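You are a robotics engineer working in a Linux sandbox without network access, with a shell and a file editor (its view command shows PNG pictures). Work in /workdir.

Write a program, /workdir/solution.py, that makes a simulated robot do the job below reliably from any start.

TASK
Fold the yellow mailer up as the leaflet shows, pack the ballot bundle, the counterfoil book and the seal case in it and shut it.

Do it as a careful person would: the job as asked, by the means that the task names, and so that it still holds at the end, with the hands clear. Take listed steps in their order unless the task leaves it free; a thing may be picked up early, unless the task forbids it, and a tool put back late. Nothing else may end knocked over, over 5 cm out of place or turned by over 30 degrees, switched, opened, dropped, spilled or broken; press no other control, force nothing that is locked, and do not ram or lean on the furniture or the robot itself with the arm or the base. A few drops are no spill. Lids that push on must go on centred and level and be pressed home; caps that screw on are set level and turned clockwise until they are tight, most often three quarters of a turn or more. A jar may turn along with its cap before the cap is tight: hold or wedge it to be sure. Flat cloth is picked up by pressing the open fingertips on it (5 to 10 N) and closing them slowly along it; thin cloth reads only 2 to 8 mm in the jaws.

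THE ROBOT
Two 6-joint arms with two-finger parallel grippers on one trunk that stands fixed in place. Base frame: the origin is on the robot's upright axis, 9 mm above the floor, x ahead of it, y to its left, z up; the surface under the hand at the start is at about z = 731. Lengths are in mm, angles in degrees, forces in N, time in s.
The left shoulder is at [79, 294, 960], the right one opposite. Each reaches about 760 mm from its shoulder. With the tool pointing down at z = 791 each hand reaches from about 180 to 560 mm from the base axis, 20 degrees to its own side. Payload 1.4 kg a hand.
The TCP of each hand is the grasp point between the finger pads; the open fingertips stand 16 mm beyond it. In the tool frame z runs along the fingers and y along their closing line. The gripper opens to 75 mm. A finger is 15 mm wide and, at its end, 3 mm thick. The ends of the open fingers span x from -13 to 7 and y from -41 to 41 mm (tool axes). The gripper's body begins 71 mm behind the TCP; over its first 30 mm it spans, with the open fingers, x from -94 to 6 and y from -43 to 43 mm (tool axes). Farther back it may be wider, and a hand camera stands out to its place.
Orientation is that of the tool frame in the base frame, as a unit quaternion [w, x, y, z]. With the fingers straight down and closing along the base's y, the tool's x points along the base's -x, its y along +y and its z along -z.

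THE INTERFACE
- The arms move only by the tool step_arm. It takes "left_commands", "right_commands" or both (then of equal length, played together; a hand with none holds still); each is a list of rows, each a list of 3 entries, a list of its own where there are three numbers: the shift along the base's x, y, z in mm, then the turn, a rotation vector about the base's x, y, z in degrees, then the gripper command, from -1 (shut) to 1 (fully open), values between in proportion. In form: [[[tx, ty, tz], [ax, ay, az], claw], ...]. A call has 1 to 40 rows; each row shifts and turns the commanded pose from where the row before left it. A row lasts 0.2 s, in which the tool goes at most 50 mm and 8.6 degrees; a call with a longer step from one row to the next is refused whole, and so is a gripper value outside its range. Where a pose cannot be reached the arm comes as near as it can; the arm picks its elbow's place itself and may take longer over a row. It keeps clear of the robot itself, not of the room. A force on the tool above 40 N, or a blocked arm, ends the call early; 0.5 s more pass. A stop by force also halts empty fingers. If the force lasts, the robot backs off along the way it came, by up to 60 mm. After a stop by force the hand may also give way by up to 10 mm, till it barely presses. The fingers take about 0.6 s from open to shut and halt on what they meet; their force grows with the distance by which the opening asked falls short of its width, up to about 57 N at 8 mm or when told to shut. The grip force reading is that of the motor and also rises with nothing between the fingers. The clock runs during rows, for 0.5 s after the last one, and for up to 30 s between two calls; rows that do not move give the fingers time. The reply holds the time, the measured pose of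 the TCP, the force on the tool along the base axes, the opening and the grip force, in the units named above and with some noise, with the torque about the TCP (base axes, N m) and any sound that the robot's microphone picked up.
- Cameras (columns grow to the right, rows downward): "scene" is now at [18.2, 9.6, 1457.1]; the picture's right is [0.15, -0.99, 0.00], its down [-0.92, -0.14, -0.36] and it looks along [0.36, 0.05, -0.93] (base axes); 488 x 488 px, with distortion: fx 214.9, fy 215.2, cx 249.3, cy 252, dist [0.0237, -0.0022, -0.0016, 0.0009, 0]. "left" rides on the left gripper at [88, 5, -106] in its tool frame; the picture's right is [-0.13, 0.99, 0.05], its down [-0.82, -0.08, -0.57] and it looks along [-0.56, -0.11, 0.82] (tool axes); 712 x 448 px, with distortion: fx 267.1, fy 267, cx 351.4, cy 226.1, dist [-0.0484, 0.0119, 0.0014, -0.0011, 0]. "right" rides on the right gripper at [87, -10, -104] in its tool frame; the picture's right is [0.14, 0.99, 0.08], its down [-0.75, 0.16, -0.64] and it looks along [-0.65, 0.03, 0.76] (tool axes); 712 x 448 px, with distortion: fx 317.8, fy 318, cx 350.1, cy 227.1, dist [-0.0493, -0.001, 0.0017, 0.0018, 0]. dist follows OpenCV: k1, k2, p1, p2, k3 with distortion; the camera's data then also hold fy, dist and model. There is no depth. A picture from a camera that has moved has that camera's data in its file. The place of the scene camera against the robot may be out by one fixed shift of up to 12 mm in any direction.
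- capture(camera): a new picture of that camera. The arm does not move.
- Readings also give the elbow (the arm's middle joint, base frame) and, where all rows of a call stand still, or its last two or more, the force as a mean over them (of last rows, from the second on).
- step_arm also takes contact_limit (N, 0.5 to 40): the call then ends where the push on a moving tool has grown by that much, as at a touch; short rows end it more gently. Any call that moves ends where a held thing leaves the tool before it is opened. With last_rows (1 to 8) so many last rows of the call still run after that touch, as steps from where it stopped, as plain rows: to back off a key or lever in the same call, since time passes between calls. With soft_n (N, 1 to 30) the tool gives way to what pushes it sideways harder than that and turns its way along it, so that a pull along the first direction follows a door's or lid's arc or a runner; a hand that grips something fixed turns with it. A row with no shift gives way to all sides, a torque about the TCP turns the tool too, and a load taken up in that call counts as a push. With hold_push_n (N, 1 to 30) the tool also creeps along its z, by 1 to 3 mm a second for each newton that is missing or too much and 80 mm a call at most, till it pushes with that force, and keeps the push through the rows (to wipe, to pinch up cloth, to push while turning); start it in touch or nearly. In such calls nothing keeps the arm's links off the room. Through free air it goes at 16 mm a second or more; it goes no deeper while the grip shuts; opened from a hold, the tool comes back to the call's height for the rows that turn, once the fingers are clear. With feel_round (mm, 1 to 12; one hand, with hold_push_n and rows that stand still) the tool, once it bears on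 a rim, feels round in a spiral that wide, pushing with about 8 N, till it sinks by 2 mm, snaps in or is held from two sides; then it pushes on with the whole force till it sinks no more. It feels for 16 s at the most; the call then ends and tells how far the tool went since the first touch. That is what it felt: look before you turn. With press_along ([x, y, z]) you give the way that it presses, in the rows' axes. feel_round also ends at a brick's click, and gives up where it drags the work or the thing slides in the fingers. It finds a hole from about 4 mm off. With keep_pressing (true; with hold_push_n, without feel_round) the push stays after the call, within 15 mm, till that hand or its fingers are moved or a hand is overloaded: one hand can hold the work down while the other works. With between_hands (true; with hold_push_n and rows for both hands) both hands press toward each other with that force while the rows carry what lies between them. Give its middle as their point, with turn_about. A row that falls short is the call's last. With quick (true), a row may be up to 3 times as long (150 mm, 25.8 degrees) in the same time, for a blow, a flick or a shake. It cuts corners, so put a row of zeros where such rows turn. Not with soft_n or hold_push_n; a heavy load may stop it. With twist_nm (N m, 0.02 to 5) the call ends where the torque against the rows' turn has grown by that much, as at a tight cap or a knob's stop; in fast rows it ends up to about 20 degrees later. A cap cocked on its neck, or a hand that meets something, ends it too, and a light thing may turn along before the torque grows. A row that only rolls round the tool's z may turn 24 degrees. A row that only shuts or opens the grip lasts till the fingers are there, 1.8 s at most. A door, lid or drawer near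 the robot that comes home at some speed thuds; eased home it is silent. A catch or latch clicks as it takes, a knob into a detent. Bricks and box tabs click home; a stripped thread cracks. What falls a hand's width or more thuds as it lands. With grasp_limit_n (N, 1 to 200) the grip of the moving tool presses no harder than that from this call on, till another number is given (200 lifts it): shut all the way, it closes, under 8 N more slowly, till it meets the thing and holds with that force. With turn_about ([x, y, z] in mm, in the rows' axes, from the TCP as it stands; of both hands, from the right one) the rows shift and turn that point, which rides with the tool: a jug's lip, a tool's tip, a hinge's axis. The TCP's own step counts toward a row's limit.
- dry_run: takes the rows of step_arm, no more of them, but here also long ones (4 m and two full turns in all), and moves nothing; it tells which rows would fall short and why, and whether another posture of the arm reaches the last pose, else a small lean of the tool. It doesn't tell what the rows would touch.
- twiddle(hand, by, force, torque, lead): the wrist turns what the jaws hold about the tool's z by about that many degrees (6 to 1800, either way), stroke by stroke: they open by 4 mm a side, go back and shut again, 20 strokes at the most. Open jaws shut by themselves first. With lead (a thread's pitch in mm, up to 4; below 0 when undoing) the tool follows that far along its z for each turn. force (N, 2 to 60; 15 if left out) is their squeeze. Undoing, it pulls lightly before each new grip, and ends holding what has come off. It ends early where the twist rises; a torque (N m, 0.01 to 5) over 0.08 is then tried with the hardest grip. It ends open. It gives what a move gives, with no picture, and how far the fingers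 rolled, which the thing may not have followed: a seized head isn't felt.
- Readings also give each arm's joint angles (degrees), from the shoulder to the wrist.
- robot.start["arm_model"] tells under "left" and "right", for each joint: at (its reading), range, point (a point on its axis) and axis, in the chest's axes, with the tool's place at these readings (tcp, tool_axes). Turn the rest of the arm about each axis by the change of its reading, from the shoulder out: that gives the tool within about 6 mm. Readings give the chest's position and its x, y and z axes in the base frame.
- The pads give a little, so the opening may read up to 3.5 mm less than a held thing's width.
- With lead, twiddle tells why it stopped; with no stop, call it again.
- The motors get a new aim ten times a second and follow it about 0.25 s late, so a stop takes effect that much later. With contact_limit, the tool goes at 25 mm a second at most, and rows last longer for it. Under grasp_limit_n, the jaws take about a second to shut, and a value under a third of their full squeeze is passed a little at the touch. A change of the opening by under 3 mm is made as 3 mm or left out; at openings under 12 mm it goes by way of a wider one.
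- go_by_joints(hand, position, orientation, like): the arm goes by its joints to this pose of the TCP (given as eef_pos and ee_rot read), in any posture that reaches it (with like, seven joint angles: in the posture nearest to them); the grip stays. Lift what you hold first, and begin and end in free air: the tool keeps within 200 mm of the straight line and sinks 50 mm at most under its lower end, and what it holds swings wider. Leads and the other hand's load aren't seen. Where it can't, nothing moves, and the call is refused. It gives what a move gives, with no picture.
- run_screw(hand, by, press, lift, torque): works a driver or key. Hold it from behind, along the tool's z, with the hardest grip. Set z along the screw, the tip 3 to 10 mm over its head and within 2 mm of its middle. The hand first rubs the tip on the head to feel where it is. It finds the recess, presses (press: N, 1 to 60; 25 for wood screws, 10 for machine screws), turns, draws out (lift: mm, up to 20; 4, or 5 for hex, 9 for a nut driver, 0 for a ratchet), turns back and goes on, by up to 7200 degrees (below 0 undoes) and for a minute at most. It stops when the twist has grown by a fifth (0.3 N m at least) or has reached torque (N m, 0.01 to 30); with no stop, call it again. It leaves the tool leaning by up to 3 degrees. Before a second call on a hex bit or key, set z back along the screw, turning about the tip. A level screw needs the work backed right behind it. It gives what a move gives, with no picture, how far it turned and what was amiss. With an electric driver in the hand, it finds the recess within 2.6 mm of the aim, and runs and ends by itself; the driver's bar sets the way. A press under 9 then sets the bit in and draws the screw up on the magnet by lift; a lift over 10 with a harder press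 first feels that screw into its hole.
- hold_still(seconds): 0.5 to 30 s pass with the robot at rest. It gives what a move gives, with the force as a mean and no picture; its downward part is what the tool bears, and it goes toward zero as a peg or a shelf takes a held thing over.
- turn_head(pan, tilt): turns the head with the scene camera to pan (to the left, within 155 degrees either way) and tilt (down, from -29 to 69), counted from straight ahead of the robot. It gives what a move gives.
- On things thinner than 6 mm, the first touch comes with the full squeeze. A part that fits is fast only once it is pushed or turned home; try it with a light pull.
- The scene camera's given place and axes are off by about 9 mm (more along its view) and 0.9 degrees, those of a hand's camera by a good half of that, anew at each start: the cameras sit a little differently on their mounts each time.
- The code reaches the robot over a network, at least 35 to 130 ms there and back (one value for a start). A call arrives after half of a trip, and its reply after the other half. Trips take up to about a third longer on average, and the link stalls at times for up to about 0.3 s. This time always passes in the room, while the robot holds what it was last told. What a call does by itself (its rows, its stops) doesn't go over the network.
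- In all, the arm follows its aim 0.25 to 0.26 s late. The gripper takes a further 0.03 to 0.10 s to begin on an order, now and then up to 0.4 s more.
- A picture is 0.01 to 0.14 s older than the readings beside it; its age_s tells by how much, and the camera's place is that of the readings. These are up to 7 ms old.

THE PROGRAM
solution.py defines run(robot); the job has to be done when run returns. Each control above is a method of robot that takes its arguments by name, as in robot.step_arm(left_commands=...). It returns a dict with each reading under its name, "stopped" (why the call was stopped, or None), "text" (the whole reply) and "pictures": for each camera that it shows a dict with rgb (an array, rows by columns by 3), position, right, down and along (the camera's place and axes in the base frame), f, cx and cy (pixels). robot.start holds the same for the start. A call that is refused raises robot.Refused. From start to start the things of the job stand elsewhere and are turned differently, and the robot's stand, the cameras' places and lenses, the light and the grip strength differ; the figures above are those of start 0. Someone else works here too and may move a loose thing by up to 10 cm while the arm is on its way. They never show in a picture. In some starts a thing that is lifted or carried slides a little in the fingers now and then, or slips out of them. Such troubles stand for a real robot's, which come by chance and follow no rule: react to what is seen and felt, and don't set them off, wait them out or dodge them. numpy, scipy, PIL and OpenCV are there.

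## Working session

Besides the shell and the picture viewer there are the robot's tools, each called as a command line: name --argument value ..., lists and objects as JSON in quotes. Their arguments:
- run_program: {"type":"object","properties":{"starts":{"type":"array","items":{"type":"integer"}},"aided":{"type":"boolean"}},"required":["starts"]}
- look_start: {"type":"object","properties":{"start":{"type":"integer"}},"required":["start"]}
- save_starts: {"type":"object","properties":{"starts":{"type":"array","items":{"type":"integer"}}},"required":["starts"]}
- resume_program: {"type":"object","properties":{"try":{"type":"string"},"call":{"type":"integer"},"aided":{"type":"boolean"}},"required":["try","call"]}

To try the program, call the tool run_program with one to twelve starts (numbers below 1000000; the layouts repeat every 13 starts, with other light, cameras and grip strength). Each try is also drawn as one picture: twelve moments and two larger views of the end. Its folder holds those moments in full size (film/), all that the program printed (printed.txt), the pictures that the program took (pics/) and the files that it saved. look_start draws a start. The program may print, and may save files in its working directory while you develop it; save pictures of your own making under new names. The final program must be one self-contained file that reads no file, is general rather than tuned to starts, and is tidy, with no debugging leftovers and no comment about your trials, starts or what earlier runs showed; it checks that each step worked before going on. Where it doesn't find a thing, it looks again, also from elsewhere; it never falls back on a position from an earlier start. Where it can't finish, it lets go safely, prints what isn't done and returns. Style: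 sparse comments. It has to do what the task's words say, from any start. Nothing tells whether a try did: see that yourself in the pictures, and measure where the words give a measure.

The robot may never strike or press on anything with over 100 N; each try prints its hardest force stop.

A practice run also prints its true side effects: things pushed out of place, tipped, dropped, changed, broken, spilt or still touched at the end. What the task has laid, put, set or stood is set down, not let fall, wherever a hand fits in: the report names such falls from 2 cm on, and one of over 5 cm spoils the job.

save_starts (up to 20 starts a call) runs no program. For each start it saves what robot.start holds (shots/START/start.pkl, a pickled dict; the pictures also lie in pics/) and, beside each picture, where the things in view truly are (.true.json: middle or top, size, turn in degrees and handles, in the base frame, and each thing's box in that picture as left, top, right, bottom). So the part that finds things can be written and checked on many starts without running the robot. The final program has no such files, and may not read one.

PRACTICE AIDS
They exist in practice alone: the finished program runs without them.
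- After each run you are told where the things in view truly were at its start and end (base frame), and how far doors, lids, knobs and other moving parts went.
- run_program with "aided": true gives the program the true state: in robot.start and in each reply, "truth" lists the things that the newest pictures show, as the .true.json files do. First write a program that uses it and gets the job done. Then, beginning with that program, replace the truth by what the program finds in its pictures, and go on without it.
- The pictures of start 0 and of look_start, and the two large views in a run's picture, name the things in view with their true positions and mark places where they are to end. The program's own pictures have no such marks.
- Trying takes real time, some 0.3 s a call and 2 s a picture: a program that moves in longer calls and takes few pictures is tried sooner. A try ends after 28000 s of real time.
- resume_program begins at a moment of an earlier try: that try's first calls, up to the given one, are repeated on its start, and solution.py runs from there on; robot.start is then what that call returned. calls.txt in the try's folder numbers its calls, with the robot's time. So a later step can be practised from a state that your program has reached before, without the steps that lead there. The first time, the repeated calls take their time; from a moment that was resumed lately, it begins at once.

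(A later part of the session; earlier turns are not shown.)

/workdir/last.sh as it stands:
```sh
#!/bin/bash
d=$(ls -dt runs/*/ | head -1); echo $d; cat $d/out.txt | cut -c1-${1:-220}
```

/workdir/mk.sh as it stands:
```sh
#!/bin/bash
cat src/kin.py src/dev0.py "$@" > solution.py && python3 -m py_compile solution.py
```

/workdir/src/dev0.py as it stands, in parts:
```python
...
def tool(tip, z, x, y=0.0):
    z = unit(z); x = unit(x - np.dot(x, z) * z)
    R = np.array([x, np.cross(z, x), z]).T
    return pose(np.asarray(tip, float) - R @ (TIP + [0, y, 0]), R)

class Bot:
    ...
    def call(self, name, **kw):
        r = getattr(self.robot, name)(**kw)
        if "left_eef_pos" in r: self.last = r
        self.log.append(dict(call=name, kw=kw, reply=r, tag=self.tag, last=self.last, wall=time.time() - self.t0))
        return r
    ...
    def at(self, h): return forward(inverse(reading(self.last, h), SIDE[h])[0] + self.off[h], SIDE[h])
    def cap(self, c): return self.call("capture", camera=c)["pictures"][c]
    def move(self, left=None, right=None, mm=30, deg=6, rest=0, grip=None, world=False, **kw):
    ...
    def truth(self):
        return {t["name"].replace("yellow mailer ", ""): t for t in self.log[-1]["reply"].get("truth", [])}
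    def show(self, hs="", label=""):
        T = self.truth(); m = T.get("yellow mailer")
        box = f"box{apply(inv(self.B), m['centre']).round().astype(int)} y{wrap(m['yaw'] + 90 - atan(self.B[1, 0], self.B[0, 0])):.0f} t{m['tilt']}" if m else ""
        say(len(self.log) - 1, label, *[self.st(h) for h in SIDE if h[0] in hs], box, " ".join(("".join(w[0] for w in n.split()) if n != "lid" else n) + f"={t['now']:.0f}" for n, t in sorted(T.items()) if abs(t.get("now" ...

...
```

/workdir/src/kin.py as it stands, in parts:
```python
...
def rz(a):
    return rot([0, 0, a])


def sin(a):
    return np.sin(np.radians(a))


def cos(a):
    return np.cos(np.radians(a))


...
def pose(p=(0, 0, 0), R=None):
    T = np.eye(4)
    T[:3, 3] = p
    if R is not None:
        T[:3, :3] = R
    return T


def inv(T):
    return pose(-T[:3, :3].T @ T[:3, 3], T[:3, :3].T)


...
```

run_program --starts '[0]' --aided true

```text
start 0: the program ran to its end; ended at 121 s after 37 calls; force stops 0; side effects: returns is still touched; picture: runs/007_start0/film.png
truly, at the start (base frame, mm): yellow mailer middle [376.0, -17.0, 733.0], turned -98.0 degrees; ballot bundle middle [529.0, 334.0, 739.0], turned 98.0 degrees; yellow mailer inside top [380.0, -18.0, 734.0], turned -98.0 degrees; counterfoil book middle [549.0, -268.0, 739.0], turned 46.0 degrees; seal case middle [283.0, 393.0, 739.0], turned 85.0 degrees; yellow mailer left inner wall middle [406.0, 205.0, 733.0], turned to 0.0 degrees (shut 90.0, open 0.0); yellow mailer left wall top middle [401.0, 166.0, 733.0], turned to 0.0 degrees (shut 90.0, open 0.0); yellow mailer left front ear middle [294.0, 130.0, 733.0], turned to -0.0 degrees (shut 90.0, open 0.0); yellow mailer left outer wall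 middle [396.0, 126.0, 733.0], turned to 0.0 degrees (shut 90.0, open 0.0); yellow mailer left back ear middle [495.0, 103.0, 733.0], turned to 0.0 degrees (shut 90.0, open 0.0); yellow mailer front wall middle [275.0, -4.0, 733.0], turned to 0.0 degrees (shut 90.0, open 0.0); yellow mailer right inner wall middle [347.0, -240.0, 733.0], turned to 0.0 degrees (shut 90.0, open 0.0); yellow mailer right wall top middle [352.0, -201.0, 733.0], turned to 0.0 degrees (shut 90.0, open 0.0); yellow mailer back wall middle [479.0, -31.0, 733.0], turned to 0.0 degrees (shut 90.0, open 0.0); yellow mailer left lid wing middle [596.0, 79.0, 733.0], turned to 0.0 degrees (shut 90.0, open 0.0); yellow mailer right outer wall middle [357.0, -161.0, 733.0], turned to -0.0 degrees (shut 90.0, open 0.0)
truly, at the end (base frame, mm): yellow mailer middle [377.0, -16.0, 733.0], turned -98.0 degrees; ballot bundle middle [529.0, 334.0, 739.0], turned 98.0 degrees; yellow mailer inside top [381.0, -17.0, 734.0], turned -98.0 degrees; counterfoil book middle [549.0, -268.0, 739.0], turned 46.0 degrees; seal case middle [283.0, 393.0, 739.0], turned 85.0 degrees; yellow mailer right outer wall middle [358.0, -160.0, 733.0], turned to 0.0 degrees (shut 90.0, open 0.0); yellow mailer right wall top middle [353.0, -199.0, 733.0], turned to 0.0 degrees (shut 90.0, open 0.0); yellow mailer right back ear middle [460.0, -164.0, 733.0], turned to 0.0 degrees (shut 90.0, open 0.0); yellow mailer left back ear middle [496.0, 104.0, 733.0], turned to 0.9 degrees (shut 90.0, open 0.0); yellow mailer right front ear middle [259.0, -137.0, 733.0], turned to -0.0 degrees (shut 90.0, open 0.0); yellow mailer back wall middle [480.0, -30.0, 733.0], turned to 0.0 degrees (shut 90.0, open 0.0); yellow mailer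 right inner wall middle [348.0, -238.0, 733.0], turned to 0.0 degrees (shut 90.0, open 0.0); yellow mailer left wall top middle [402.0, 167.0, 733.0], turned to 0.0 degrees (shut 90.0, open 0.0); yellow mailer left outer wall middle [396.0, 128.0, 733.0], turned to -0.0 degrees (shut 90.0, open 0.0); yellow mailer front wall middle [275.0, -3.0, 733.0], turned to 0.0 degrees (shut 90.0, open 0.0); yellow mailer left inner wall middle [407.0, 206.0, 733.0], turned to -0.0 degrees (shut 90.0, open 0.0)
truly, parts that move: yellow mailer left inner wall turns from 90 (shut) to 0 (open) degrees: 0 at the start, 0 to 0 on the way, -0 at the end; yellow mailer left wall top turns from 90 (shut) to 0 (open) degrees: 0 at the start, 0 to 0 on the way, 0 at the end; yellow mailer left front ear turns from 90 (shut) to 0 (open) degrees: -0 at the start, -0 to 1.1 on the way, 1.1 at the end; yellow mailer left outer wall turns from 90 (shut) to 0 (open) degrees: 0 at the start, 0 to 0 on the way, -0 at the end; yellow mailer left back ear turns from 90 (shut) to 0 (open) degrees: 0 at the start, 0 to 0.9 on the way, 0.9 at the end; yellow mailer front wall turns from 90 (shut) to 0 (open) degrees: 0 at the start, 0 to 0 on the way, 0 at the end; yellow mailer right inner wall turns from 90 (shut) to 0 (open) degrees: 0 at the start, 0 to 0 on the way, 0 at the end; yellow mailer right wall top turns from 90 (shut) to 0 (open) degrees: 0 at the start, 0 to 0 on the way, 0 at the end
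```

```bash
cd /workdir && ./last.sh
```

```text
runs/007_start0/
5  l[-99.7 170.4  -3.9] e[-3.7  7.4  0.3] F[-1  2  5] box[1 0 0] y-0 t0 
6  l[-95.1 151.6  33.2] e[ 0.9  0.2 -0.3] F[ 1  0 -2] box[1 0 0] y-0 t0 lfe=1
7 60 l[-95.1 134.2  42.7] e[ 0.9 -0.5  0.8] F[ 0  0 -1] box[1 0 0] y-0 t0 lfe=1
8 ('back', 20) box[1 0 0] y-0 t0 lfe=1
9  box[1 0 0] y-0 t0 lfe=1
10 90 l[-93.9 107.8  50.8] e[ 2.1 -2.1  1.5] F[0 0 0] box[1 0 0] y-0 t0 lfe=1
11 ('back', 20) box[1 0 0] y-0 t0 lfe=1
12  box[1 0 0] y-0 t0 lfe=1
13 120 l[-98.   84.9  41.9] e[-2.   0.3 -1.4] F[0 0 0] box[1 0 0] y-0 t0 lfe=1
14 ('back', 20) box[1 0 0] y-0 t0 lfe=1
15  box[1 0 0] y-0 t0 lfe=1
16 150 l[-98.1  65.6  23.2] e[-2.1  0.2 -2.3] F[0 0 1] box[1 0 0] y-0 t0 lfe=1
17 ('back', 40) box[1 0 0] y-0 t0 lfe=1
18  box[1 0 0] y-0 t0 lfe=1
19 170 l[-97.6  59.4   7.2] e[-1.6  0.7 -2. ] F[0 0 1] box[1 0 0] y-0 t0 lfe=1
21 ('back', 60) box[1 0 0] y-0 t0 lfe=1
22  box[1 0 0] y-0 t0 lfe=1
23  box[1 0 0] y-0 t0 lfe=1
27  l[ 94.1 168.2  -3.3] e[-1.9  5.2  1. ] F[-3  2  2] box[1 0 0] y-0 t0 
28  l[ 96.6 151.8  31.7] e[ 0.6  0.4 -1.9] F[ 0  0 -1] box[0 1 0] y-0 t0 lbe=1
29 170 l[94.5 59.   6.6] e[-1.5  0.2 -2.6] F[0 0 2] box[0 1 0] y-0 t0 lbe=1
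31  l[94.5 59.   6.6] e[-1.5  0.2 -2.6] F[0 0 1] box[0 1 0] y-0 t0 lbe=1
32 ('back', 60) box[0 1 0] y-0 t0 lbe=1
33  box[0 1 0] y-0 t0 lbe=1
34  box[0 1 0] y-0 t0 lbe=1
37  box[0 1 0] y-0 t0 lbe=1
wall 155
```

```bash
cd /workdir && cat > exp/e5.py <<'E'
def main(b):
    b.B=pose([376.4,-17.4,732.7],rz(-7.6))
    H=lambda z:tool([-50,-80,z],[0.2,0.3,-1],[-1,0,0])
    b.move(right=[H(60),H(10)],grip=0);b.move(right=H(-20),mm=5)
    u=-96
    for t,g,push in((0,0,10),(0,0,20),(12,0,20),(15,75,10),(15,75,20),(40,75,10),(40,75,20)):
      Lf=lambda v,z:tool([u,v,z],[0,-sin(t),-cos(t)],[-1,0,0],g/2+(1.5 if g else -3))
      arc=lambda a,r:Lf(105+r*cos(a),r*sin(a)-4)
      b.move(left=[Lf(178,20)],grip=g)
      b.move(left=[Lf(178,-7),Lf(170,-5),arc(0,62-push)],mm=5); b.show('l',(t,g,push))
      b.move(left=arc(4,62-push),mm=1.5); b.show('l')
      b.move(left=arc(10,62-push),mm=2); b.show('l')
      b.move(left=[arc(20,62-push),arc(30,62-push)],mm=3); b.show('l')
      b.move(left=Lf(178,30),mm=10); b.show()
      if b.truth()['left front ear']['now']>2:
        b.move(left=[Lf(155,35),Lf(155,-5),Lf(155,20)],mm=10); b.show()
E
./mk.sh exp/e5.py
```

```text
(no output)
```

run_program --starts '[0]' --aided true

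```text
start 0: the program ran to its end; ended at 88 s after 50 calls; force stops 0; side effects: returns is still touched; picture: runs/008_start0/film.png
truly, at the start (base frame, mm): yellow mailer middle [376.0, -17.0, 733.0], turned -98.0 degrees; ballot bundle middle [529.0, 334.0, 739.0], turned 98.0 degrees; yellow mailer inside top [380.0, -18.0, 734.0], turned -98.0 degrees; counterfoil book middle [549.0, -268.0, 739.0], turned 46.0 degrees; seal case middle [283.0, 393.0, 739.0], turned 85.0 degrees; yellow mailer left inner wall middle [406.0, 205.0, 733.0], turned to 0.0 degrees (shut 90.0, open 0.0); yellow mailer left wall top middle [401.0, 166.0, 733.0], turned to 0.0 degrees (shut 90.0, open 0.0); yellow mailer left front ear middle [294.0, 130.0, 733.0], turned to -0.0 degrees (shut 90.0, open 0.0); yellow mailer left outer wall middle [396.0, 126.0, 733.0], turned to 0.0 degrees (shut 90.0, open 0.0); yellow mailer left back ear middle [495.0, 103.0, 733.0], turned to 0.0 degrees (shut 90.0, open 0.0); yellow mailer front wall middle [275.0, -4.0, 733.0], turned to 0.0 degrees (shut 90.0, open 0.0); yellow mailer right inner wall middle [347.0, -240.0, 733.0], turned to 0.0 degrees (shut 90.0, open 0.0); yellow mailer right wall top middle [352.0, -201.0, 733.0], turned to 0.0 degrees (shut 90.0, open 0.0); yellow mailer back wall middle [479.0, -31.0, 733.0], turned to 0.0 degrees (shut 90.0, open 0.0); yellow mailer left lid wing middle [596.0, 79.0, 733.0], turned to 0.0 degrees (shut 90.0, open 0.0); yellow mailer right outer wall middle [357.0, -161.0, 733.0], turned to -0.0 degrees (shut 90.0, open 0.0)
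truly, at the end (base frame, mm): yellow mailer middle [378.0, -14.0, 733.0], turned -97.0 degrees; ballot bundle middle [529.0, 334.0, 739.0], turned 98.0 degrees; yellow mailer inside top [382.0, -14.0, 734.0], turned -97.0 degrees; counterfoil book middle [549.0, -268.0, 739.0], turned 46.0 degrees; seal case middle [283.0, 393.0, 739.0], turned 85.0 degrees; yellow mailer left front ear middle [294.0, 133.0, 737.0], turned to 8.2 degrees (shut 90.0, open 0.0); yellow mailer right front ear middle [259.0, -134.0, 733.0], turned to 0.0 degrees (shut 90.0, open 0.0); yellow mailer right outer wall middle [359.0, -157.0, 733.0], turned to 0.0 degrees (shut 90.0, open 0.0); yellow mailer front wall middle [276.0, 0.0, 733.0], turned to 0.0 degrees (shut 90.0, open 0.0); yellow mailer right wall top middle [354.0, -197.0, 733.0], turned to 0.0 degrees (shut 90.0, open 0.0); yellow mailer left outer wall middle [396.0, 130.0, 733.0], turned to -0.0 degrees (shut 90.0, open 0.0); yellow mailer left wall top middle [402.0, 170.0, 733.0], turned to 0.0 degrees (shut 90.0, open 0.0); yellow mailer right inner wall middle [348.0, -236.0, 733.0], turned to 0.0 degrees (shut 90.0, open 0.0); yellow mailer left inner wall middle [407.0, 209.0, 733.0], turned to -0.0 degrees (shut 90.0, open 0.0); yellow mailer right back ear middle [461.0, -161.0, 733.0], turned to -0.0 degrees (shut 90.0, open 0.0); yellow mailer back wall middle [480.0, -27.0, 733.0], turned to -0.0 degrees (shut 90.0, open 0.0)
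truly, parts that move: yellow mailer left inner wall turns from 90 (shut) to 0 (open) degrees: 0 at the start, 0 to 0 on the way, -0 at the end; yellow mailer left wall top turns from 90 (shut) to 0 (open) degrees: 0 at the start, 0 to 0 on the way, 0 at the end; yellow mailer left front ear turns from 90 (shut) to 0 (open) degrees: -0 at the start, -0 to 34.5 on the way, 8.2 at the end; yellow mailer left outer wall turns from 90 (shut) to 0 (open) degrees: 0 at the start, 0 to 0 on the way, -0 at the end; yellow mailer left back ear turns from 90 (shut) to 0 (open) degrees: 0 at the start, 0 to 0 on the way, 0 at the end; yellow mailer front wall turns from 90 (shut) to 0 (open) degrees: 0 at the start, 0 to 0.2 on the way, 0 at the end; yellow mailer right inner wall turns from 90 (shut) to 0 (open) degrees: 0 at the start, 0 to 0 on the way, 0 at the end; yellow mailer right wall top turns from 90 (shut) to 0 (open) degrees: 0 at the start, 0 to 0 on the way, 0 at the end
```

```bash
cd /workdir && ./last.sh
```

```text
runs/008_start0/
4 (0, 0, 10) l[-99.6 168.1  -4. ] e[-3.6  8.1  0. ] F[-3  3  5] box[1 0 0] y-0 t0 
5  l[-99.2 168.   -0.9] e[-3.2  8.1 -0.5] F[ 0  1 -1] box[1 0 0] y-0 t0 lfe=2
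6  l[-99.1 167.6   4.4] e[-3.1  8.4 -0.6] F[ 0  3 -1] box[1 0 0] y-0 t0 lfe=7
7  l[-95.6 153.2  21.9] e[ 0.4  0.2 -0.1] F[-1  1 -2] box[1 0 0] y-0 t0 
8  box[1 0 0] y-0 t0 
10 (0, 0, 20) l[-98.1 167.7  -3.8] e[-2.1 17.7  0.2] F[0 5 4] box[1 0 0] y-0 t0 
11  l[-97.7 167.7  -3. ] e[-1.7 17.8 -1.9] F[ 1  4 -2] box[1 0 0] y-0 t0 
12  l[-97.7 167.6   1.2] e[-1.7 18.2 -2.1] F[ 1  3 -1] box[1 0 0] y-0 t0 lfe=4
13  l[-97.9 164.   16.3] e[-1.9 19.6 -0.7] F[1 4 0] box[0 1 0] y-0 t0 lfe=18
14  box[0 1 0] y-0 t0 lfe=3
15  box[0 1 0] y-0 t0 lfe=2
17 (12, 0, 20) l[-96.3 168.   -3.8] e[-0.3 18.   0.8] F[-2  6  7] box[0 1 0] y-0 t0 lfe=2
18  l[-96.1 167.9  -3.3] e[-0.1 18.1 -1.6] F[ 2  5 -1] box[0 1 0] y-0 t0 lfe=2
19  l[-95.9 167.7  -0.6] e[ 0.1 18.5 -3.3] F[ 0  5 -1] box[0 1 0] y-0 t0 lfe=5
20  l[-96.2 165.5  13.4] e[-0.2 21.2 -3. ] F[-1  5  0] box[0 1 0] y1 t0 lfe=18
21  box[0 1 0] y1 t0 lfe=4
22  box[0 1 0] y1 t0 lfe=3
24 (15, 75, 10) l[-98.9 131.8   4.3] e[-2.9 12.5 -1.8] F[-1  4  4] box[0 1 0] y1 t0 lfe=3
25  l[-98.5 129.4   6.6] e[-2.5 10.2 -3.1] F[ 0  3 -1] box[0 2 0] y1 t0 lfe=5
26  l[-98.6 129.   11.5] e[-2.6 10.5 -3.6] F[-1  3 -2] box[0 2 0] y1 t0 lfe=9
27  l[-98.2 124.4  27.9] e[-2.2 12.  -4.2] F[-1  3  0] box[0 2 0] y1 t0 lfe=25
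28  box[0 2 0] y1 t0 lfe=6
29  box[0 2 0] y1 t0 lfe=5
31 (15, 75, 20) l[-98.3 128.7   3.4] e[-2.3 19.4 -2.7] F[-1  5  4] box[0 2 0] y1 t0 lfe=5
32  l[-97.9 128.5   4.9] e[-1.9 19.3 -4.1] F[0 4 0] box[0 2 0] y1 t0 lfe=6
33  l[-97.9 128.3   8.9] e[-1.9 19.6 -4.5] F[1 5 0] box[0 2 0] y1 t0 lfe=10
34  l[-97.8 124.5  22. ] e[-1.8 20.8 -5.1] F[ 0  5 -1] box[0 2 0] y1 t0 lfe=23
35  box[0 2 0] y1 t0 lfe=8
36  box[0 2 0] y1 t0 lfe=6
38 (40, 75, 10) l[-93.6 131.4  21.8] e[2.4 4.2 0.7] F[ 2  2 -1] box[0 2 0] y1 t0 lfe=11
39  l[-94.4 130.5  22.3] e[ 1.6  3.5 -2.4] F[1 1 0] box[0 3 0] y1 t0 lfe=12
40  l[-94.6 129.2  27.3] e[ 1.4  2.9 -2.8] F[ 2  2 -1] box[0 3 0] y1 t0 lfe=17
41  l[-94.8 123.3  44.6] e[ 1.2  3.1 -2.5] F[ 0  1 -2] box[0 3 0] y1 t0 lfe=33
42  box[0 3 0] y1 t0 lfe=12
43  box[0 3 0] y1 t0 lfe=8
45 (40, 75, 20) l[-91.7 124.9  21.3] e[4.3 7.8 0.3] F[0 4 3] box[0 3 0] y1 t0 lfe=17
46  l[-93.8 122.   21.6] e[ 2.2  5.  -2.4] F[ 1  2 -2] box[0 3 0] y1 t0 lfe=19
47  l[-94.3 120.8  24.5] e[ 1.7  4.3 -3.8] F[0 1 0] box[0 3 0] y1 t0 lfe=22
48  l[-95.2 115.4  37.3] e[ 0.8  4.  -4.7] F[ 0  1 -2] box[0 3 0] y1 t0 lfe=34
49  box[1 4 0] y1 t0 lfe=13
50  box[1 4 0] y1 t0 lfe=8
wall 107
```

```bash
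cd /workdir && cat > exp/e4.py <<'E'
def main(b):
    b.B=pose([376.4,-17.4,732.7],rz(-7.6))
    H=lambda z:tool([-50,-90,z],[0.2,0.3,-1],[-1,0,0])
    b.move(right=[H(60),H(10)],grip=0);b.move(right=H(-20),mm=5)
    for u,tops in((-96,(60,90,120,150,175)),(96,(175,))):
      Lf=lambda v,z,t=35:tool([u,v,z],[0.2*(u>0),-sin(t),-cos(t)],[-1,0,0],11.5)
      arc=lambda a,r:Lf(105+r*cos(a)+2*sin(a),r*sin(a)-3*cos(a))
      b.move(left=[Lf(178,90),Lf(178,20)],grip=20)
      b.move(left=[Lf(178,-7),Lf(170,-5),arc(0,42)]+[arc(a,42) for a in(10,20,30,40)],mm=4); b.show('l')
      prev=40
      for top in tops:
        b.move(left=[arc(a,42) for a in np.linspace(prev,top,8)],mm=8); b.show('l',top)
        if top==175: b.cap('left')
        if u>0: b.move(left=Lf(80,-15),mm=5);b.call('hold_still',seconds=10); b.show('l')
        prev=max(10,top-130)
        b.move(left=[arc(a,48) for a in np.linspace(top,prev,6)],mm=15); b.show('',('back',prev))
        if top>=150: b.call('hold_still',seconds=5); b.show()
      b.move(left=Lf(178,90))
    b.cap('left');b.cap('scene'); b.show()
E
./mk.sh exp/e4.py
```

```text
(no output)
```

run_program --starts '[0]' --aided true

```text
start 0: the program ran to its end; ended at 89 s after 29 calls; force stops 0; side effects: returns is still touched; picture: runs/009_start0/film.png
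truly, at the start (base frame, mm): yellow mailer middle [376.0, -17.0, 733.0], turned -98.0 degrees; ballot bundle middle [529.0, 334.0, 739.0], turned 98.0 degrees; yellow mailer inside top [380.0, -18.0, 734.0], turned -98.0 degrees; counterfoil book middle [549.0, -268.0, 739.0], turned 46.0 degrees; seal case middle [283.0, 393.0, 739.0], turned 85.0 degrees; yellow mailer left inner wall middle [406.0, 205.0, 733.0], turned to 0.0 degrees (shut 90.0, open 0.0); yellow mailer left wall top middle [401.0, 166.0, 733.0], turned to 0.0 degrees (shut 90.0, open 0.0); yellow mailer left front ear middle [294.0, 130.0, 733.0], turned to -0.0 degrees (shut 90.0, open 0.0); yellow mailer left outer wall middle [396.0, 126.0, 733.0], turned to 0.0 degrees (shut 90.0, open 0.0); yellow mailer left back ear middle [495.0, 103.0, 733.0], turned to 0.0 degrees (shut 90.0, open 0.0); yellow mailer front wall middle [275.0, -4.0, 733.0], turned to 0.0 degrees (shut 90.0, open 0.0); yellow mailer right inner wall middle [347.0, -240.0, 733.0], turned to 0.0 degrees (shut 90.0, open 0.0); yellow mailer right wall top middle [352.0, -201.0, 733.0], turned to 0.0 degrees (shut 90.0, open 0.0); yellow mailer back wall middle [479.0, -31.0, 733.0], turned to 0.0 degrees (shut 90.0, open 0.0); yellow mailer left lid wing middle [596.0, 79.0, 733.0], turned to 0.0 degrees (shut 90.0, open 0.0); yellow mailer right outer wall middle [357.0, -161.0, 733.0], turned to -0.0 degrees (shut 90.0, open 0.0)
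truly, at the end (base frame, mm): yellow mailer middle [380.0, -14.0, 733.0], turned -99.0 degrees; ballot bundle middle [529.0, 334.0, 739.0], turned 98.0 degrees; yellow mailer inside top [384.0, -15.0, 734.0], turned -99.0 degrees; counterfoil book middle [549.0, -268.0, 739.0], turned 46.0 degrees; seal case middle [283.0, 393.0, 739.0], turned 85.0 degrees; yellow mailer right front ear middle [259.0, -132.0, 733.0], turned to 0.0 degrees (shut 90.0, open 0.0); yellow mailer right outer wall middle [358.0, -158.0, 733.0], turned to 0.0 degrees (shut 90.0, open 0.0); yellow mailer right wall top middle [351.0, -197.0, 733.0], turned to 0.0 degrees (shut 90.0, open 0.0); yellow mailer front wall middle [278.0, 1.0, 733.0], turned to 0.0 degrees (shut 90.0, open 0.0); yellow mailer left back ear middle [501.0, 103.0, 733.0], turned to 1.0 degrees (shut 90.0, open 0.0); yellow mailer right inner wall middle [345.0, -236.0, 733.0], turned to 0.0 degrees (shut 90.0, open 0.0); yellow mailer left wall top middle [408.0, 168.0, 733.0], turned to 0.0 degrees (shut 90.0, open 0.0); yellow mailer left outer wall middle [402.0, 129.0, 733.0], turned to -0.0 degrees (shut 90.0, open 0.0); yellow mailer left inner wall middle [415.0, 207.0, 733.0], turned to -0.0 degrees (shut 90.0, open 0.0); yellow mailer right back ear middle [460.0, -164.0, 733.0], turned to 0.0 degrees (shut 90.0, open 0.0); yellow mailer left lid wing middle [602.0, 77.0, 733.0], turned to 0.0 degrees (shut 90.0, open 0.0)
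truly, parts that move: yellow mailer left inner wall turns from 90 (shut) to 0 (open) degrees: 0 at the start, 0 to 0 on the way, -0 at the end; yellow mailer left wall top turns from 90 (shut) to 0 (open) degrees: 0 at the start, 0 to 0 on the way, 0 at the end; yellow mailer left front ear turns from 90 (shut) to 0 (open) degrees: -0 at the start, -0 to 0.1 on the way, 0.1 at the end; yellow mailer left outer wall turns from 90 (shut) to 0 (open) degrees: 0 at the start, 0 to 0 on the way, -0 at the end; yellow mailer left back ear turns from 90 (shut) to 0 (open) degrees: 0 at the start, 0 to 1 on the way, 1 at the end; yellow mailer front wall turns from 90 (shut) to 0 (open) degrees: 0 at the start, 0 to 0.1 on the way, 0 at the end; yellow mailer right inner wall turns from 90 (shut) to 0 (open) degrees: 0 at the start, 0 to 0 on the way, 0 at the end; yellow mailer right wall top turns from 90 (shut) to 0 (open) degrees: 0 at the start, 0 to 0 on the way, 0 at the end
```

```bash
cd /workdir && ./last.sh; python3 sheet.py 009 2 1
```

```text
runs/009_start0/
4  l[-101.2  132.    28.6] e[-5.2  2.9 -2.7] F[-1  0  0] box[0 0 0] y1 t0 
5 60 l[-94.2 119.9  41.3] e[ 1.8  1.6 -0.2] F[ 0  0 -2] box[1 0 0] y-0 t0 
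6 ('back', 10) box[1 0 0] y-0 t0 
7 90 l[-94.3  97.4  50. ] e[ 1.7 -0.2  1.4] F[0 0 0] box[0 1 0] y-0 t0 
8 ('back', 10) box[0 1 0] y-0 t0 
9 120 l[-96.1  75.1  42.3] e[-0.1 -1.2 -2.2] F[-2  1  1] box[0 1 0] y-0 t0 
10 ('back', 10) box[0 1 0] y-0 t0 
11 150 l[-96.4  59.9  29.2] e[-0.4 -0.3 -1. ] F[-1  1  2] box[0 1 0] y-0 t0 
12 ('back', 20) box[0 1 0] y-0 t0 
13  box[0 2 0] y-0 t0 
14 175 l[-96.4  53.9  13.1] e[-0.4 -0.1 -0.1] F[-1  1  1] box[0 2 0] y-0 t0 
16 ('back', 45) box[0 2 0] y-0 t0 
17  box[1 3 0] y-0 t0 
20  l[ 94.1 132.3  26.7] e[-1.9  3.2 -4.6] F[-1  1  0] box[2 3 0] y-1 t0 lbe=1
21 175 l[96.7 52.3 13.8] e[ 0.7 -1.6  0.6] F[-3  1  1] box[2 3 0] y-1 t0 lbe=1
24  l[98.2 58.8  6.6] e[  2.2 -11.8  15. ] F[ 0 -2  4] box[3 3 0] y-1 t0 lbe=1
25 ('back', 45) box[3 3 0] y-1 t0 lbe=1
26  box[3 3 0] y-1 t0 lbe=1
29  box[3 4 0] y-1 t0 lbe=1
wall 100
runs/009_start0 (896, 1424, 3)
```

View /workdir/tmp/a.png

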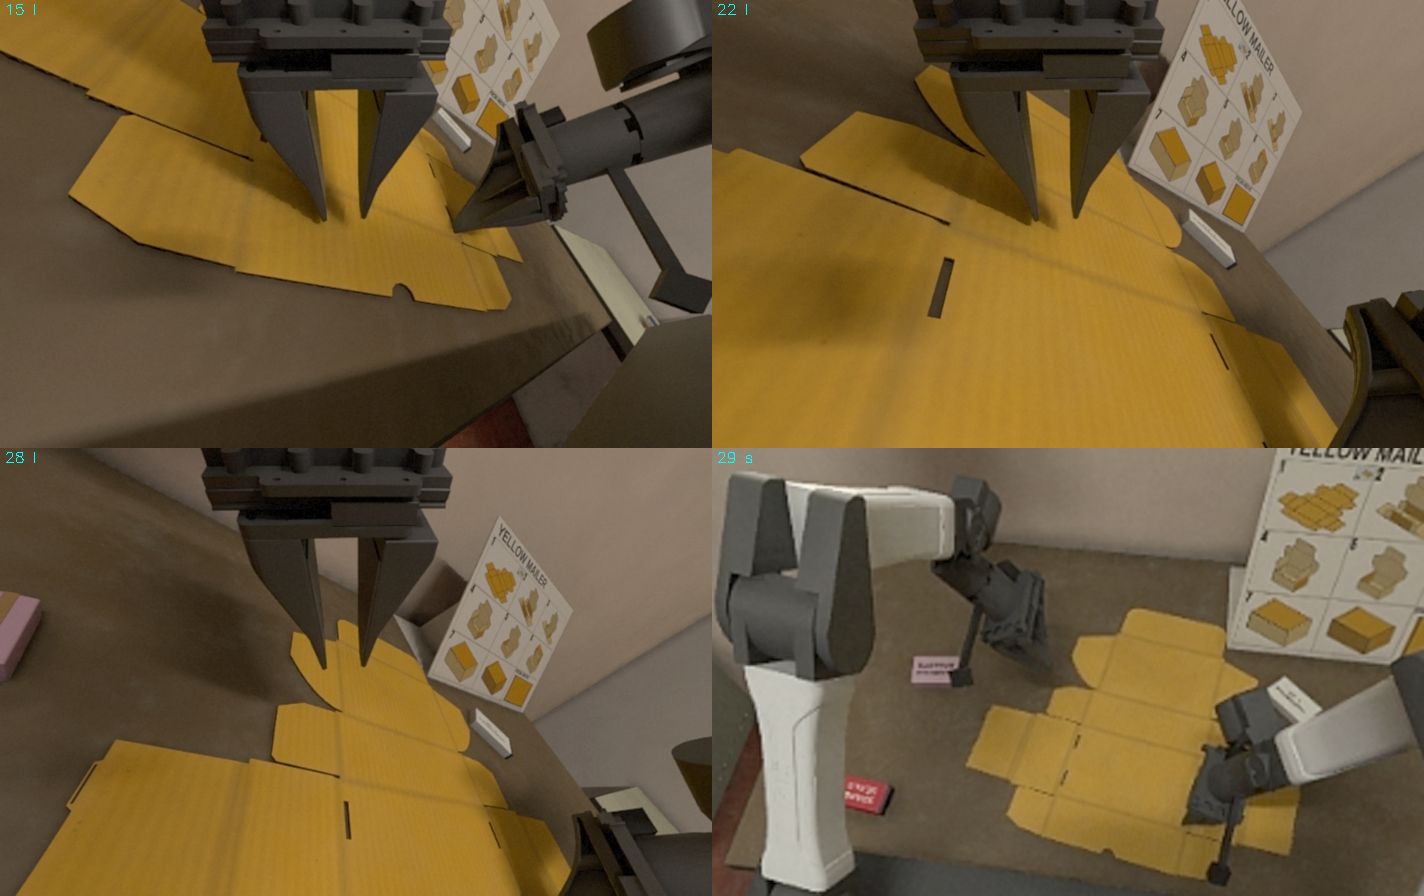

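```bash
cd /workdir && python3 - <<'E'
s=open('exp/e4.py').read()
s=s.replace("b.move(left=[Lf(178,-7),Lf(170,-5),arc(0,42)]+[arc(a,42) for a in(10,20,30,40)],mm=4); b.show('l')",
"""b.move(left=[Lf(178,-8,12),Lf(147,-8,12)],mm=4); b.show('l')
      b.move(left=[Lf(105+42*cos(a),42*sin(a)-5,12+a*.5) for a in(0,10,20,30,40)],mm=3); b.show('l')
      if max(t.get('now',0) for t in b.truth().values())<10: return""").replace("Lf(178,20)]","Lf(178,20,12)]")
open('exp/e4.py','w').write(s)
E
./mk.sh exp/e4.py
```

```text
(no output)
```

run_program --starts '[0]' --aided true

```text
start 0: the program ran to its end; ended at 66 s after 22 calls; force stops 2, the hardest at 41 N; side effects: returns front is still touched; picture: runs/010_start0/film.png
truly, at the start (base frame, mm): yellow mailer middle [376.0, -17.0, 733.0], turned -98.0 degrees; ballot bundle middle [529.0, 334.0, 739.0], turned 98.0 degrees; yellow mailer inside top [380.0, -18.0, 734.0], turned -98.0 degrees; counterfoil book middle [549.0, -268.0, 739.0], turned 46.0 degrees; seal case middle [283.0, 393.0, 739.0], turned 85.0 degrees; yellow mailer left inner wall middle [406.0, 205.0, 733.0], turned to 0.0 degrees (shut 90.0, open 0.0); yellow mailer left wall top middle [401.0, 166.0, 733.0], turned to 0.0 degrees (shut 90.0, open 0.0); yellow mailer left front ear middle [294.0, 130.0, 733.0], turned to -0.0 degrees (shut 90.0, open 0.0); yellow mailer left outer wall middle [396.0, 126.0, 733.0], turned to 0.0 degrees (shut 90.0, open 0.0); yellow mailer left back ear middle [495.0, 103.0, 733.0], turned to 0.0 degrees (shut 90.0, open 0.0); yellow mailer front wall middle [275.0, -4.0, 733.0], turned to 0.0 degrees (shut 90.0, open 0.0); yellow mailer right inner wall middle [347.0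, -240.0, 733.0], turned to 0.0 degrees (shut 90.0, open 0.0); yellow mailer right wall top middle [352.0, -201.0, 733.0], turned to 0.0 degrees (shut 90.0, open 0.0); yellow mailer back wall middle [479.0, -31.0, 733.0], turned to 0.0 degrees (shut 90.0, open 0.0); yellow mailer left lid wing middle [596.0, 79.0, 733.0], turned to 0.0 degrees (shut 90.0, open 0.0); yellow mailer right outer wall middle [357.0, -161.0, 733.0], turned to -0.0 degrees (shut 90.0, open 0.0)
truly, at the end (base frame, mm): yellow mailer middle [381.0, -58.0, 733.0], turned -85.0 degrees; ballot bundle middle [529.0, 334.0, 739.0], turned 98.0 degrees; yellow mailer inside top [385.0, -58.0, 734.0], turned -85.0 degrees; counterfoil book middle [549.0, -268.0, 739.0], turned 46.0 degrees; seal case middle [283.0, 393.0, 739.0], turned 85.0 degrees; yellow mailer left back ear middle [471.0, 85.0, 733.0], turned to 0.3 degrees (shut 90.0, open 0.0); yellow mailer front wall middle [279.0, -67.0, 733.0], turned to 0.0 degrees (shut 90.0, open 0.0); yellow mailer right front ear middle [291.0, -202.0, 733.0], turned to 0.0 degrees (shut 90.0, open 0.0); yellow mailer left lid wing middle [575.0, 83.0, 733.0], turned to 0.0 degrees (shut 90.0, open 0.0); yellow mailer left outer wall middle [369.0, 86.0, 733.0], turned to 0.0 degrees (shut 90.0, open 0.0); yellow mailer right outer wall middle [393.0, -203.0, 733.0], turned to 0.0 degrees (shut 90.0, open 0.0); yellow mailer left wall top middle [365.0, 126.0, 733.0], turned to 0.0 degrees (shut 90.0, open 0.0); yellow mailer left inner wall middle [362.0, 165.0, 733.0], turned to 0.0 degrees (shut 90.0, open 0.0); yellow mailer right wall top middle [397.0, -242.0, 733.0], turned to 0.0 degrees (shut 90.0, open 0.0); yellow mailer back wall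 middle [484.0, -49.0, 733.0], turned to -0.0 degrees (shut 90.0, open 0.0); yellow mailer left front ear middle [268.0, 67.0, 738.0], turned to 9.5 degrees (shut 90.0, open 0.0)
truly, parts that move: yellow mailer left inner wall turns from 90 (shut) to 0 (open) degrees: 0 at the start, 0 to 0 on the way, 0 at the end; yellow mailer left wall top turns from 90 (shut) to 0 (open) degrees: 0 at the start, 0 to 0 on the way, 0 at the end; yellow mailer left front ear turns from 90 (shut) to 0 (open) degrees: -0 at the start, -0 to 35.5 on the way, 9.5 at the end; yellow mailer left outer wall turns from 90 (shut) to 0 (open) degrees: 0 at the start, 0 to 0 on the way, 0 at the end; yellow mailer left back ear turns from 90 (shut) to 0 (open) degrees: 0 at the start, 0 to 0.3 on the way, 0.3 at the end; yellow mailer front wall turns from 90 (shut) to 0 (open) degrees: 0 at the start, 0 to 0 on the way, 0 at the end; yellow mailer right inner wall turns from 90 (shut) to 0 (open) degrees: 0 at the start, 0 to 0 on the way, 0 at the end; yellow mailer right wall top turns from 90 (shut) to 0 (open) degrees: 0 at the start, 0 to 0 on the way, 0 at the end
```

```bash
cd /workdir && ./last.sh
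```

```text
runs/010_start0/
4  l[-98.1 155.4  -2.6] e[-2.1 19.7  3. ] F[-2  6  9] box[1 0 0] y-0 t0 
5  l[-99.  154.2  16.5] e[ -3.   26.8 -11.6] F[ 0  7 -1] box[0 0 0] y1 t0 lfe=14
6 60 l[-99.1 149.1  30.5] e[ -3.1  30.8 -10.9] F[ 1 11  3] box[0 0 0] y1 t0 lfe=27
7 ('back', 10) box[0 0 0] y1 t0 lfe=2
8 90 l[-98.6 142.8  37.8] e[ -2.6  45.2 -10.8] F[-2 18  9] box[-1  1  0] y1 t0 lfe=36
9 ('back', 10) box[-1  1  0] y1 t0 lfe=1
10 120 l[-102.3  147.3   21. ] e[ -6.3  71.  -23.4] F[ 0 22  7] box[-2  1  0] y1 t0 lfe=19
11 ('back', 10) box[-2  2  0] y2 t0 lfe=1
12 150 l[-116.6  146.1    0.3] e[-20.6  85.9 -29.9] F[-1 25 15] box[-7  5  0] y5 t0 
13 ('back', 20) box[-10   5   0] y6 t0 lfe=11
14  box[-9  6  0] y6 t0 lfe=11
  >> 15  ['stops so far: 1, the hardest at 40 N', 'stopped in row 21 (left hand): the force on the tool passed its limit at 40 N (the readings are from after the stop); the commanded pose is now the measured one']
15 175 l[-119.7  154.6   -1.1] e[0. 0. 0.] F[0 2 2] box[-11   7   0] y8 t0 lfe=1
  >> 17  ['stops so far: 2, the hardest at 41 N', 'stopped in row 6 (left hand): the force on the tool passed its limit at 41 N (the readings are from after the stop); the commanded pose is now the measured one']
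17 ('back', 45) box[ 10 -38   0] y13 t0 lfe=7
18  box[ 10 -38   0] y13 t0 lfe=7
  >> 19  ['stops so far: 2, the hardest at 41 N']
  >> 20  ['stops so far: 2, the hardest at 41 N']
  >> 21  ['stops so far: 2, the hardest at 41 N']
21  l[ 98.9 140.4  -0.8] e[2.9 4.6 4.8] F[-1  1  1] box[ 10 -38   0] y13 t0 
  >> 22  ['stops so far: 2, the hardest at 41 N']
22  l[ 94.8 129.9  26.4] e[-1.2  2.5 -1.7] F[ 4  0 -2] box[ 10 -40   0] y13 t0 lfe=10
wall 89
```

```bash
cd /workdir && cat > exp/e4.py <<'E'
def main(b):
    b.B=pose([376.4,-17.4,732.7],rz(-7.6))
    for u,tops in((-96,(60,90,120,150,175)),(96,(175,))):
      H=lambda z:tool([u/2,-90,z],[0.3,0.3,-1],[-1,0,0])
      b.move(right=[inv(b.B)@pose([0,0,30])@b.aim['right'],H(30),H(10)],grip=0);b.move(right=H(-15),mm=5)
      Lf=lambda v,z,t=45:tool([u,v,z],[0.2*(u>0),-sin(t),-cos(t)],[-1,0,0],11.5)
      arc=lambda a,r:Lf(105+r*cos(a)+2*sin(a),r*sin(a)-3*cos(a),45-max(0,a-45)*.15)
      b.move(left=[Lf(178,90),Lf(178,20,20)],grip=20)
      b.move(left=[Lf(178,-8,20),Lf(150,-8,20)],mm=4); b.show('l')
      b.move(left=[Lf(105+62*cos(a)-17+a*.2,62*sin(a)-5,20) for a in(0,10,20,30,40,50)],mm=3); b.show('l')
      if max(t.get('now',0) for t in b.truth().values())<10: return
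      b.move(left=[Lf(180,40,20),Lf(180,0)],mm=15); b.show('l')
      prev=3
      for top in tops:
        b.move(left=[arc(a,50) for a in np.linspace(prev,top,10)],mm=8); b.show('l',top)
        if top==175: b.cap('left')
        if u>0: b.move(left=Lf(60,-15,25),mm=5);b.call('hold_still',seconds=10); b.show('l')
        prev=max(10,top-130)
        b.move(left=[arc(a,52) for a in np.linspace(top,prev,6)],mm=15); b.show('',('back',prev))
        if top>=150: b.call('hold_still',seconds=5); b.show()
      b.move(left=Lf(178,90))
    b.cap('left');b.cap('scene'); b.show()
E
./mk.sh exp/e4.py
```

```text
(no output)
```

run_program --starts '[0]' --aided true

```text
start 0: the program ran to its end; ended at 17 s after 5 calls; force stops 0; side effects: returns is still touched; picture: runs/011_start0/film.png
truly, at the start (base frame, mm): yellow mailer middle [376.0, -17.0, 733.0], turned -98.0 degrees; ballot bundle middle [529.0, 334.0, 739.0], turned 98.0 degrees; yellow mailer inside top [380.0, -18.0, 734.0], turned -98.0 degrees; counterfoil book middle [549.0, -268.0, 739.0], turned 46.0 degrees; seal case middle [283.0, 393.0, 739.0], turned 85.0 degrees; yellow mailer left inner wall middle [406.0, 205.0, 733.0], turned to 0.0 degrees (shut 90.0, open 0.0); yellow mailer left wall top middle [401.0, 166.0, 733.0], turned to 0.0 degrees (shut 90.0, open 0.0); yellow mailer left front ear middle [294.0, 130.0, 733.0], turned to -0.0 degrees (shut 90.0, open 0.0); yellow mailer left outer wall middle [396.0, 126.0, 733.0], turned to 0.0 degrees (shut 90.0, open 0.0); yellow mailer left back ear middle [495.0, 103.0, 733.0], turned to 0.0 degrees (shut 90.0, open 0.0); yellow mailer front wall middle [275.0, -4.0, 733.0], turned to 0.0 degrees (shut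 90.0, open 0.0); yellow mailer right inner wall middle [347.0, -240.0, 733.0], turned to 0.0 degrees (shut 90.0, open 0.0); yellow mailer right wall top middle [352.0, -201.0, 733.0], turned to 0.0 degrees (shut 90.0, open 0.0); yellow mailer back wall middle [479.0, -31.0, 733.0], turned to 0.0 degrees (shut 90.0, open 0.0); yellow mailer left lid wing middle [596.0, 79.0, 733.0], turned to 0.0 degrees (shut 90.0, open 0.0); yellow mailer right outer wall middle [357.0, -161.0, 733.0], turned to -0.0 degrees (shut 90.0, open 0.0)
truly, at the end (base frame, mm): yellow mailer middle [377.0, -17.0, 733.0], turned -98.0 degrees; ballot bundle middle [529.0, 334.0, 739.0], turned 98.0 degrees; yellow mailer inside top [381.0, -17.0, 734.0], turned -98.0 degrees; counterfoil book middle [549.0, -268.0, 739.0], turned 46.0 degrees; seal case middle [283.0, 393.0, 739.0], turned 85.0 degrees; yellow mailer right front ear middle [258.0, -137.0, 733.0], turned to 0.0 degrees (shut 90.0, open 0.0); yellow mailer left front ear middle [294.0, 131.0, 733.0], turned to 0.0 degrees (shut 90.0, open 0.0); yellow mailer right outer wall middle [358.0, -161.0, 733.0], turned to 0.0 degrees (shut 90.0, open 0.0); yellow mailer right wall top middle [352.0, -200.0, 733.0], turned to 0.0 degrees (shut 90.0, open 0.0); yellow mailer front wall middle [275.0, -3.0, 733.0], turned to 0.0 degrees (shut 90.0, open 0.0); yellow mailer left outer wall middle [396.0, 127.0, 733.0], turned to -0.0 degrees (shut 90.0, open 0.0); yellow mailer left wall top middle [402.0, 166.0, 733.0], turned to 0.0 degrees (shut 90.0, open 0.0); yellow mailer right inner wall middle [347.0, -239.0, 733.0], turned to 0.0 degrees (shut 90.0, open 0.0); yellow mailer left inner wall middle [407.0, 205.0, 733.0],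 turned to 0.0 degrees (shut 90.0, open 0.0); yellow mailer right back ear middle [460.0, -164.0, 733.0], turned to -0.0 degrees (shut 90.0, open 0.0); yellow mailer back wall middle [479.0, -31.0, 733.0], turned to 0.0 degrees (shut 90.0, open 0.0)
truly, parts that move: yellow mailer left inner wall turns from 90 (shut) to 0 (open) degrees: 0 at the start, 0 to 0 on the way, 0 at the end; yellow mailer left wall top turns from 90 (shut) to 0 (open) degrees: 0 at the start, 0 to 0 on the way, 0 at the end; yellow mailer left front ear turns from 90 (shut) to 0 (open) degrees: -0 at the start, -0 to -0 on the way, 0 at the end; yellow mailer left outer wall turns from 90 (shut) to 0 (open) degrees: 0 at the start, 0 to 0 on the way, -0 at the end; yellow mailer left back ear turns from 90 (shut) to 0 (open) degrees: 0 at the start, 0 to 0 on the way, 0 at the end; yellow mailer front wall turns from 90 (shut) to 0 (open) degrees: 0 at the start, 0 to 0 on the way, 0 at the end; yellow mailer right inner wall turns from 90 (shut) to 0 (open) degrees: 0 at the start, 0 to 0 on the way, 0 at the end; yellow mailer right wall top turns from 90 (shut) to 0 (open) degrees: 0 at the start, 0 to 0 on the way, 0 at the end
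```

```bash
cd /workdir && ./last.sh
```

```text
runs/011_start0/
4  l[-99.  163.4  -0.9] e[-3.  24.3  3.1] F[-1  9 13] box[1 0 0] y-0 t0 
5  l[-93.6 128.9  45.4] e[ 2.4  1.8 -1. ] F[0 0 0] box[1 0 0] y-0 t0 
wall 18
```

```bash
cd /workdir && python3 - <<'E'
s=open('exp/e4.py').read()
a=s.index("      b.move(left=[Lf(178,90)");z=s.index("      if max(")
s=s[:a]+"""      b.move(left=[Lf(178,90),Lf(173,15,8)],grip=20)
      b.move(left=Lf(173,-11,8),mm=4); b.show('l')
      z0=-11+b.at('left')[2,3]-b.aim['left'][2,3]
      b.move(left=[Lf(173,z0,8),Lf(150,z0,8)],mm=4); b.show('l',z0)
      b.move(left=[Lf(105+62*cos(a)-17+a*.2,62*sin(a)+z0,8+a*.3) for a in(0,10,20,30,40,50)],mm=3); b.show('l')
"""+s[z:]
open('exp/e4.py','w').write(s)
E
./mk.sh exp/e4.py
```

```text
(no output)
```

run_program --starts '[0]' --aided true

```text
start 0: the program ran to its end; ended at 18 s after 6 calls; force stops 0; side effects: returns is still touched; picture: runs/012_start0/film.png
truly, at the start (base frame, mm): yellow mailer middle [376.0, -17.0, 733.0], turned -98.0 degrees; ballot bundle middle [529.0, 334.0, 739.0], turned 98.0 degrees; yellow mailer inside top [380.0, -18.0, 734.0], turned -98.0 degrees; counterfoil book middle [549.0, -268.0, 739.0], turned 46.0 degrees; seal case middle [283.0, 393.0, 739.0], turned 85.0 degrees; yellow mailer left inner wall middle [406.0, 205.0, 733.0], turned to 0.0 degrees (shut 90.0, open 0.0); yellow mailer left wall top middle [401.0, 166.0, 733.0], turned to 0.0 degrees (shut 90.0, open 0.0); yellow mailer left front ear middle [294.0, 130.0, 733.0], turned to -0.0 degrees (shut 90.0, open 0.0); yellow mailer left outer wall middle [396.0, 126.0, 733.0], turned to 0.0 degrees (shut 90.0, open 0.0); yellow mailer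 left back ear middle [495.0, 103.0, 733.0], turned to 0.0 degrees (shut 90.0, open 0.0); yellow mailer front wall middle [275.0, -4.0, 733.0], turned to 0.0 degrees (shut 90.0, open 0.0); yellow mailer right inner wall middle [347.0, -240.0, 733.0], turned to 0.0 degrees (shut 90.0, open 0.0); yellow mailer right wall top middle [352.0, -201.0, 733.0], turned to 0.0 degrees (shut 90.0, open 0.0); yellow mailer back wall middle [479.0, -31.0, 733.0], turned to 0.0 degrees (shut 90.0, open 0.0); yellow mailer left lid wing middle [596.0, 79.0, 733.0], turned to 0.0 degrees (shut 90.0, open 0.0); yellow mailer right outer wall middle [357.0, -161.0, 733.0], turned to -0.0 degrees (shut 90.0, open 0.0)
truly, at the end (base frame, mm): yellow mailer middle [376.0, -16.0, 733.0], turned -97.0 degrees; ballot bundle middle [529.0, 334.0, 739.0], turned 98.0 degrees; yellow mailer inside top [380.0, -17.0, 734.0], turned -97.0 degrees; counterfoil book middle [549.0, -268.0, 739.0], turned 46.0 degrees; seal case middle [283.0, 393.0, 739.0], turned 85.0 degrees; yellow mailer right front ear middle [258.0, -137.0, 733.0], turned to 0.0 degrees (shut 90.0, open 0.0); yellow mailer left front ear middle [293.0, 131.0, 733.0], turned to -0.0 degrees (shut 90.0, open 0.0); yellow mailer right outer wall middle [358.0, -160.0, 733.0], turned to 0.0 degrees (shut 90.0, open 0.0); yellow mailer right wall top middle [353.0, -200.0, 733.0], turned to 0.0 degrees (shut 90.0, open 0.0); yellow mailer front wall middle [275.0, -3.0, 733.0], turned to 0.0 degrees (shut 90.0, open 0.0); yellow mailer left outer wall middle [395.0, 127.0, 733.0], turned to -0.0 degrees (shut 90.0, open 0.0); yellow mailer left wall top middle [400.0, 167.0, 733.0], turned to 0.0 degrees (shut 90.0, open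 0.0); yellow mailer right inner wall middle [348.0, -239.0, 733.0], turned to 0.0 degrees (shut 90.0, open 0.0); yellow mailer left inner wall middle [405.0, 206.0, 733.0], turned to 0.0 degrees (shut 90.0, open 0.0); yellow mailer right back ear middle [460.0, -163.0, 733.0], turned to -0.0 degrees (shut 90.0, open 0.0); yellow mailer back wall middle [479.0, -30.0, 733.0], turned to -0.0 degrees (shut 90.0, open 0.0)
truly, parts that move: yellow mailer left inner wall turns from 90 (shut) to 0 (open) degrees: 0 at the start, 0 to 0 on the way, 0 at the end; yellow mailer left wall top turns from 90 (shut) to 0 (open) degrees: 0 at the start, 0 to 0 on the way, 0 at the end; yellow mailer left front ear turns from 90 (shut) to 0 (open) degrees: -0 at the start, -0 to -0 on the way, -0 at the end; yellow mailer left outer wall turns from 90 (shut) to 0 (open) degrees: 0 at the start, 0 to 0 on the way, -0 at the end; yellow mailer left back ear turns from 90 (shut) to 0 (open) degrees: 0 at the start, 0 to 0 on the way, 0 at the end; yellow mailer front wall turns from 90 (shut) to 0 (open) degrees: 0 at the start, 0 to 0 on the way, 0 at the end; yellow mailer right inner wall turns from 90 (shut) to 0 (open) degrees: 0 at the start, 0 to 0 on the way, 0 at the end; yellow mailer right wall top turns from 90 (shut) to 0 (open) degrees: 0 at the start, 0 to 0 on the way, 0 at the end
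```

```bash
cd /workdir && ./last.sh
```

```text
runs/012_start0/
4  l[-99.2 161.9  -2.7] e[-3.2  0.3  6.7] F[-1  1  8] box[1 0 0] y-0 t0 
5 -4.3061827224753415 l[-98.  155.3  -2.3] e[-2.  16.7  0.4] F[-1  5  6] box[1 0 0] y-0 t0 
6  l[-96.3 127.4  47.4] e[-0.3  0.1 -0.3] F[ 2 -1 -1] box[-1  1  0] y1 t0 
wall 21
```

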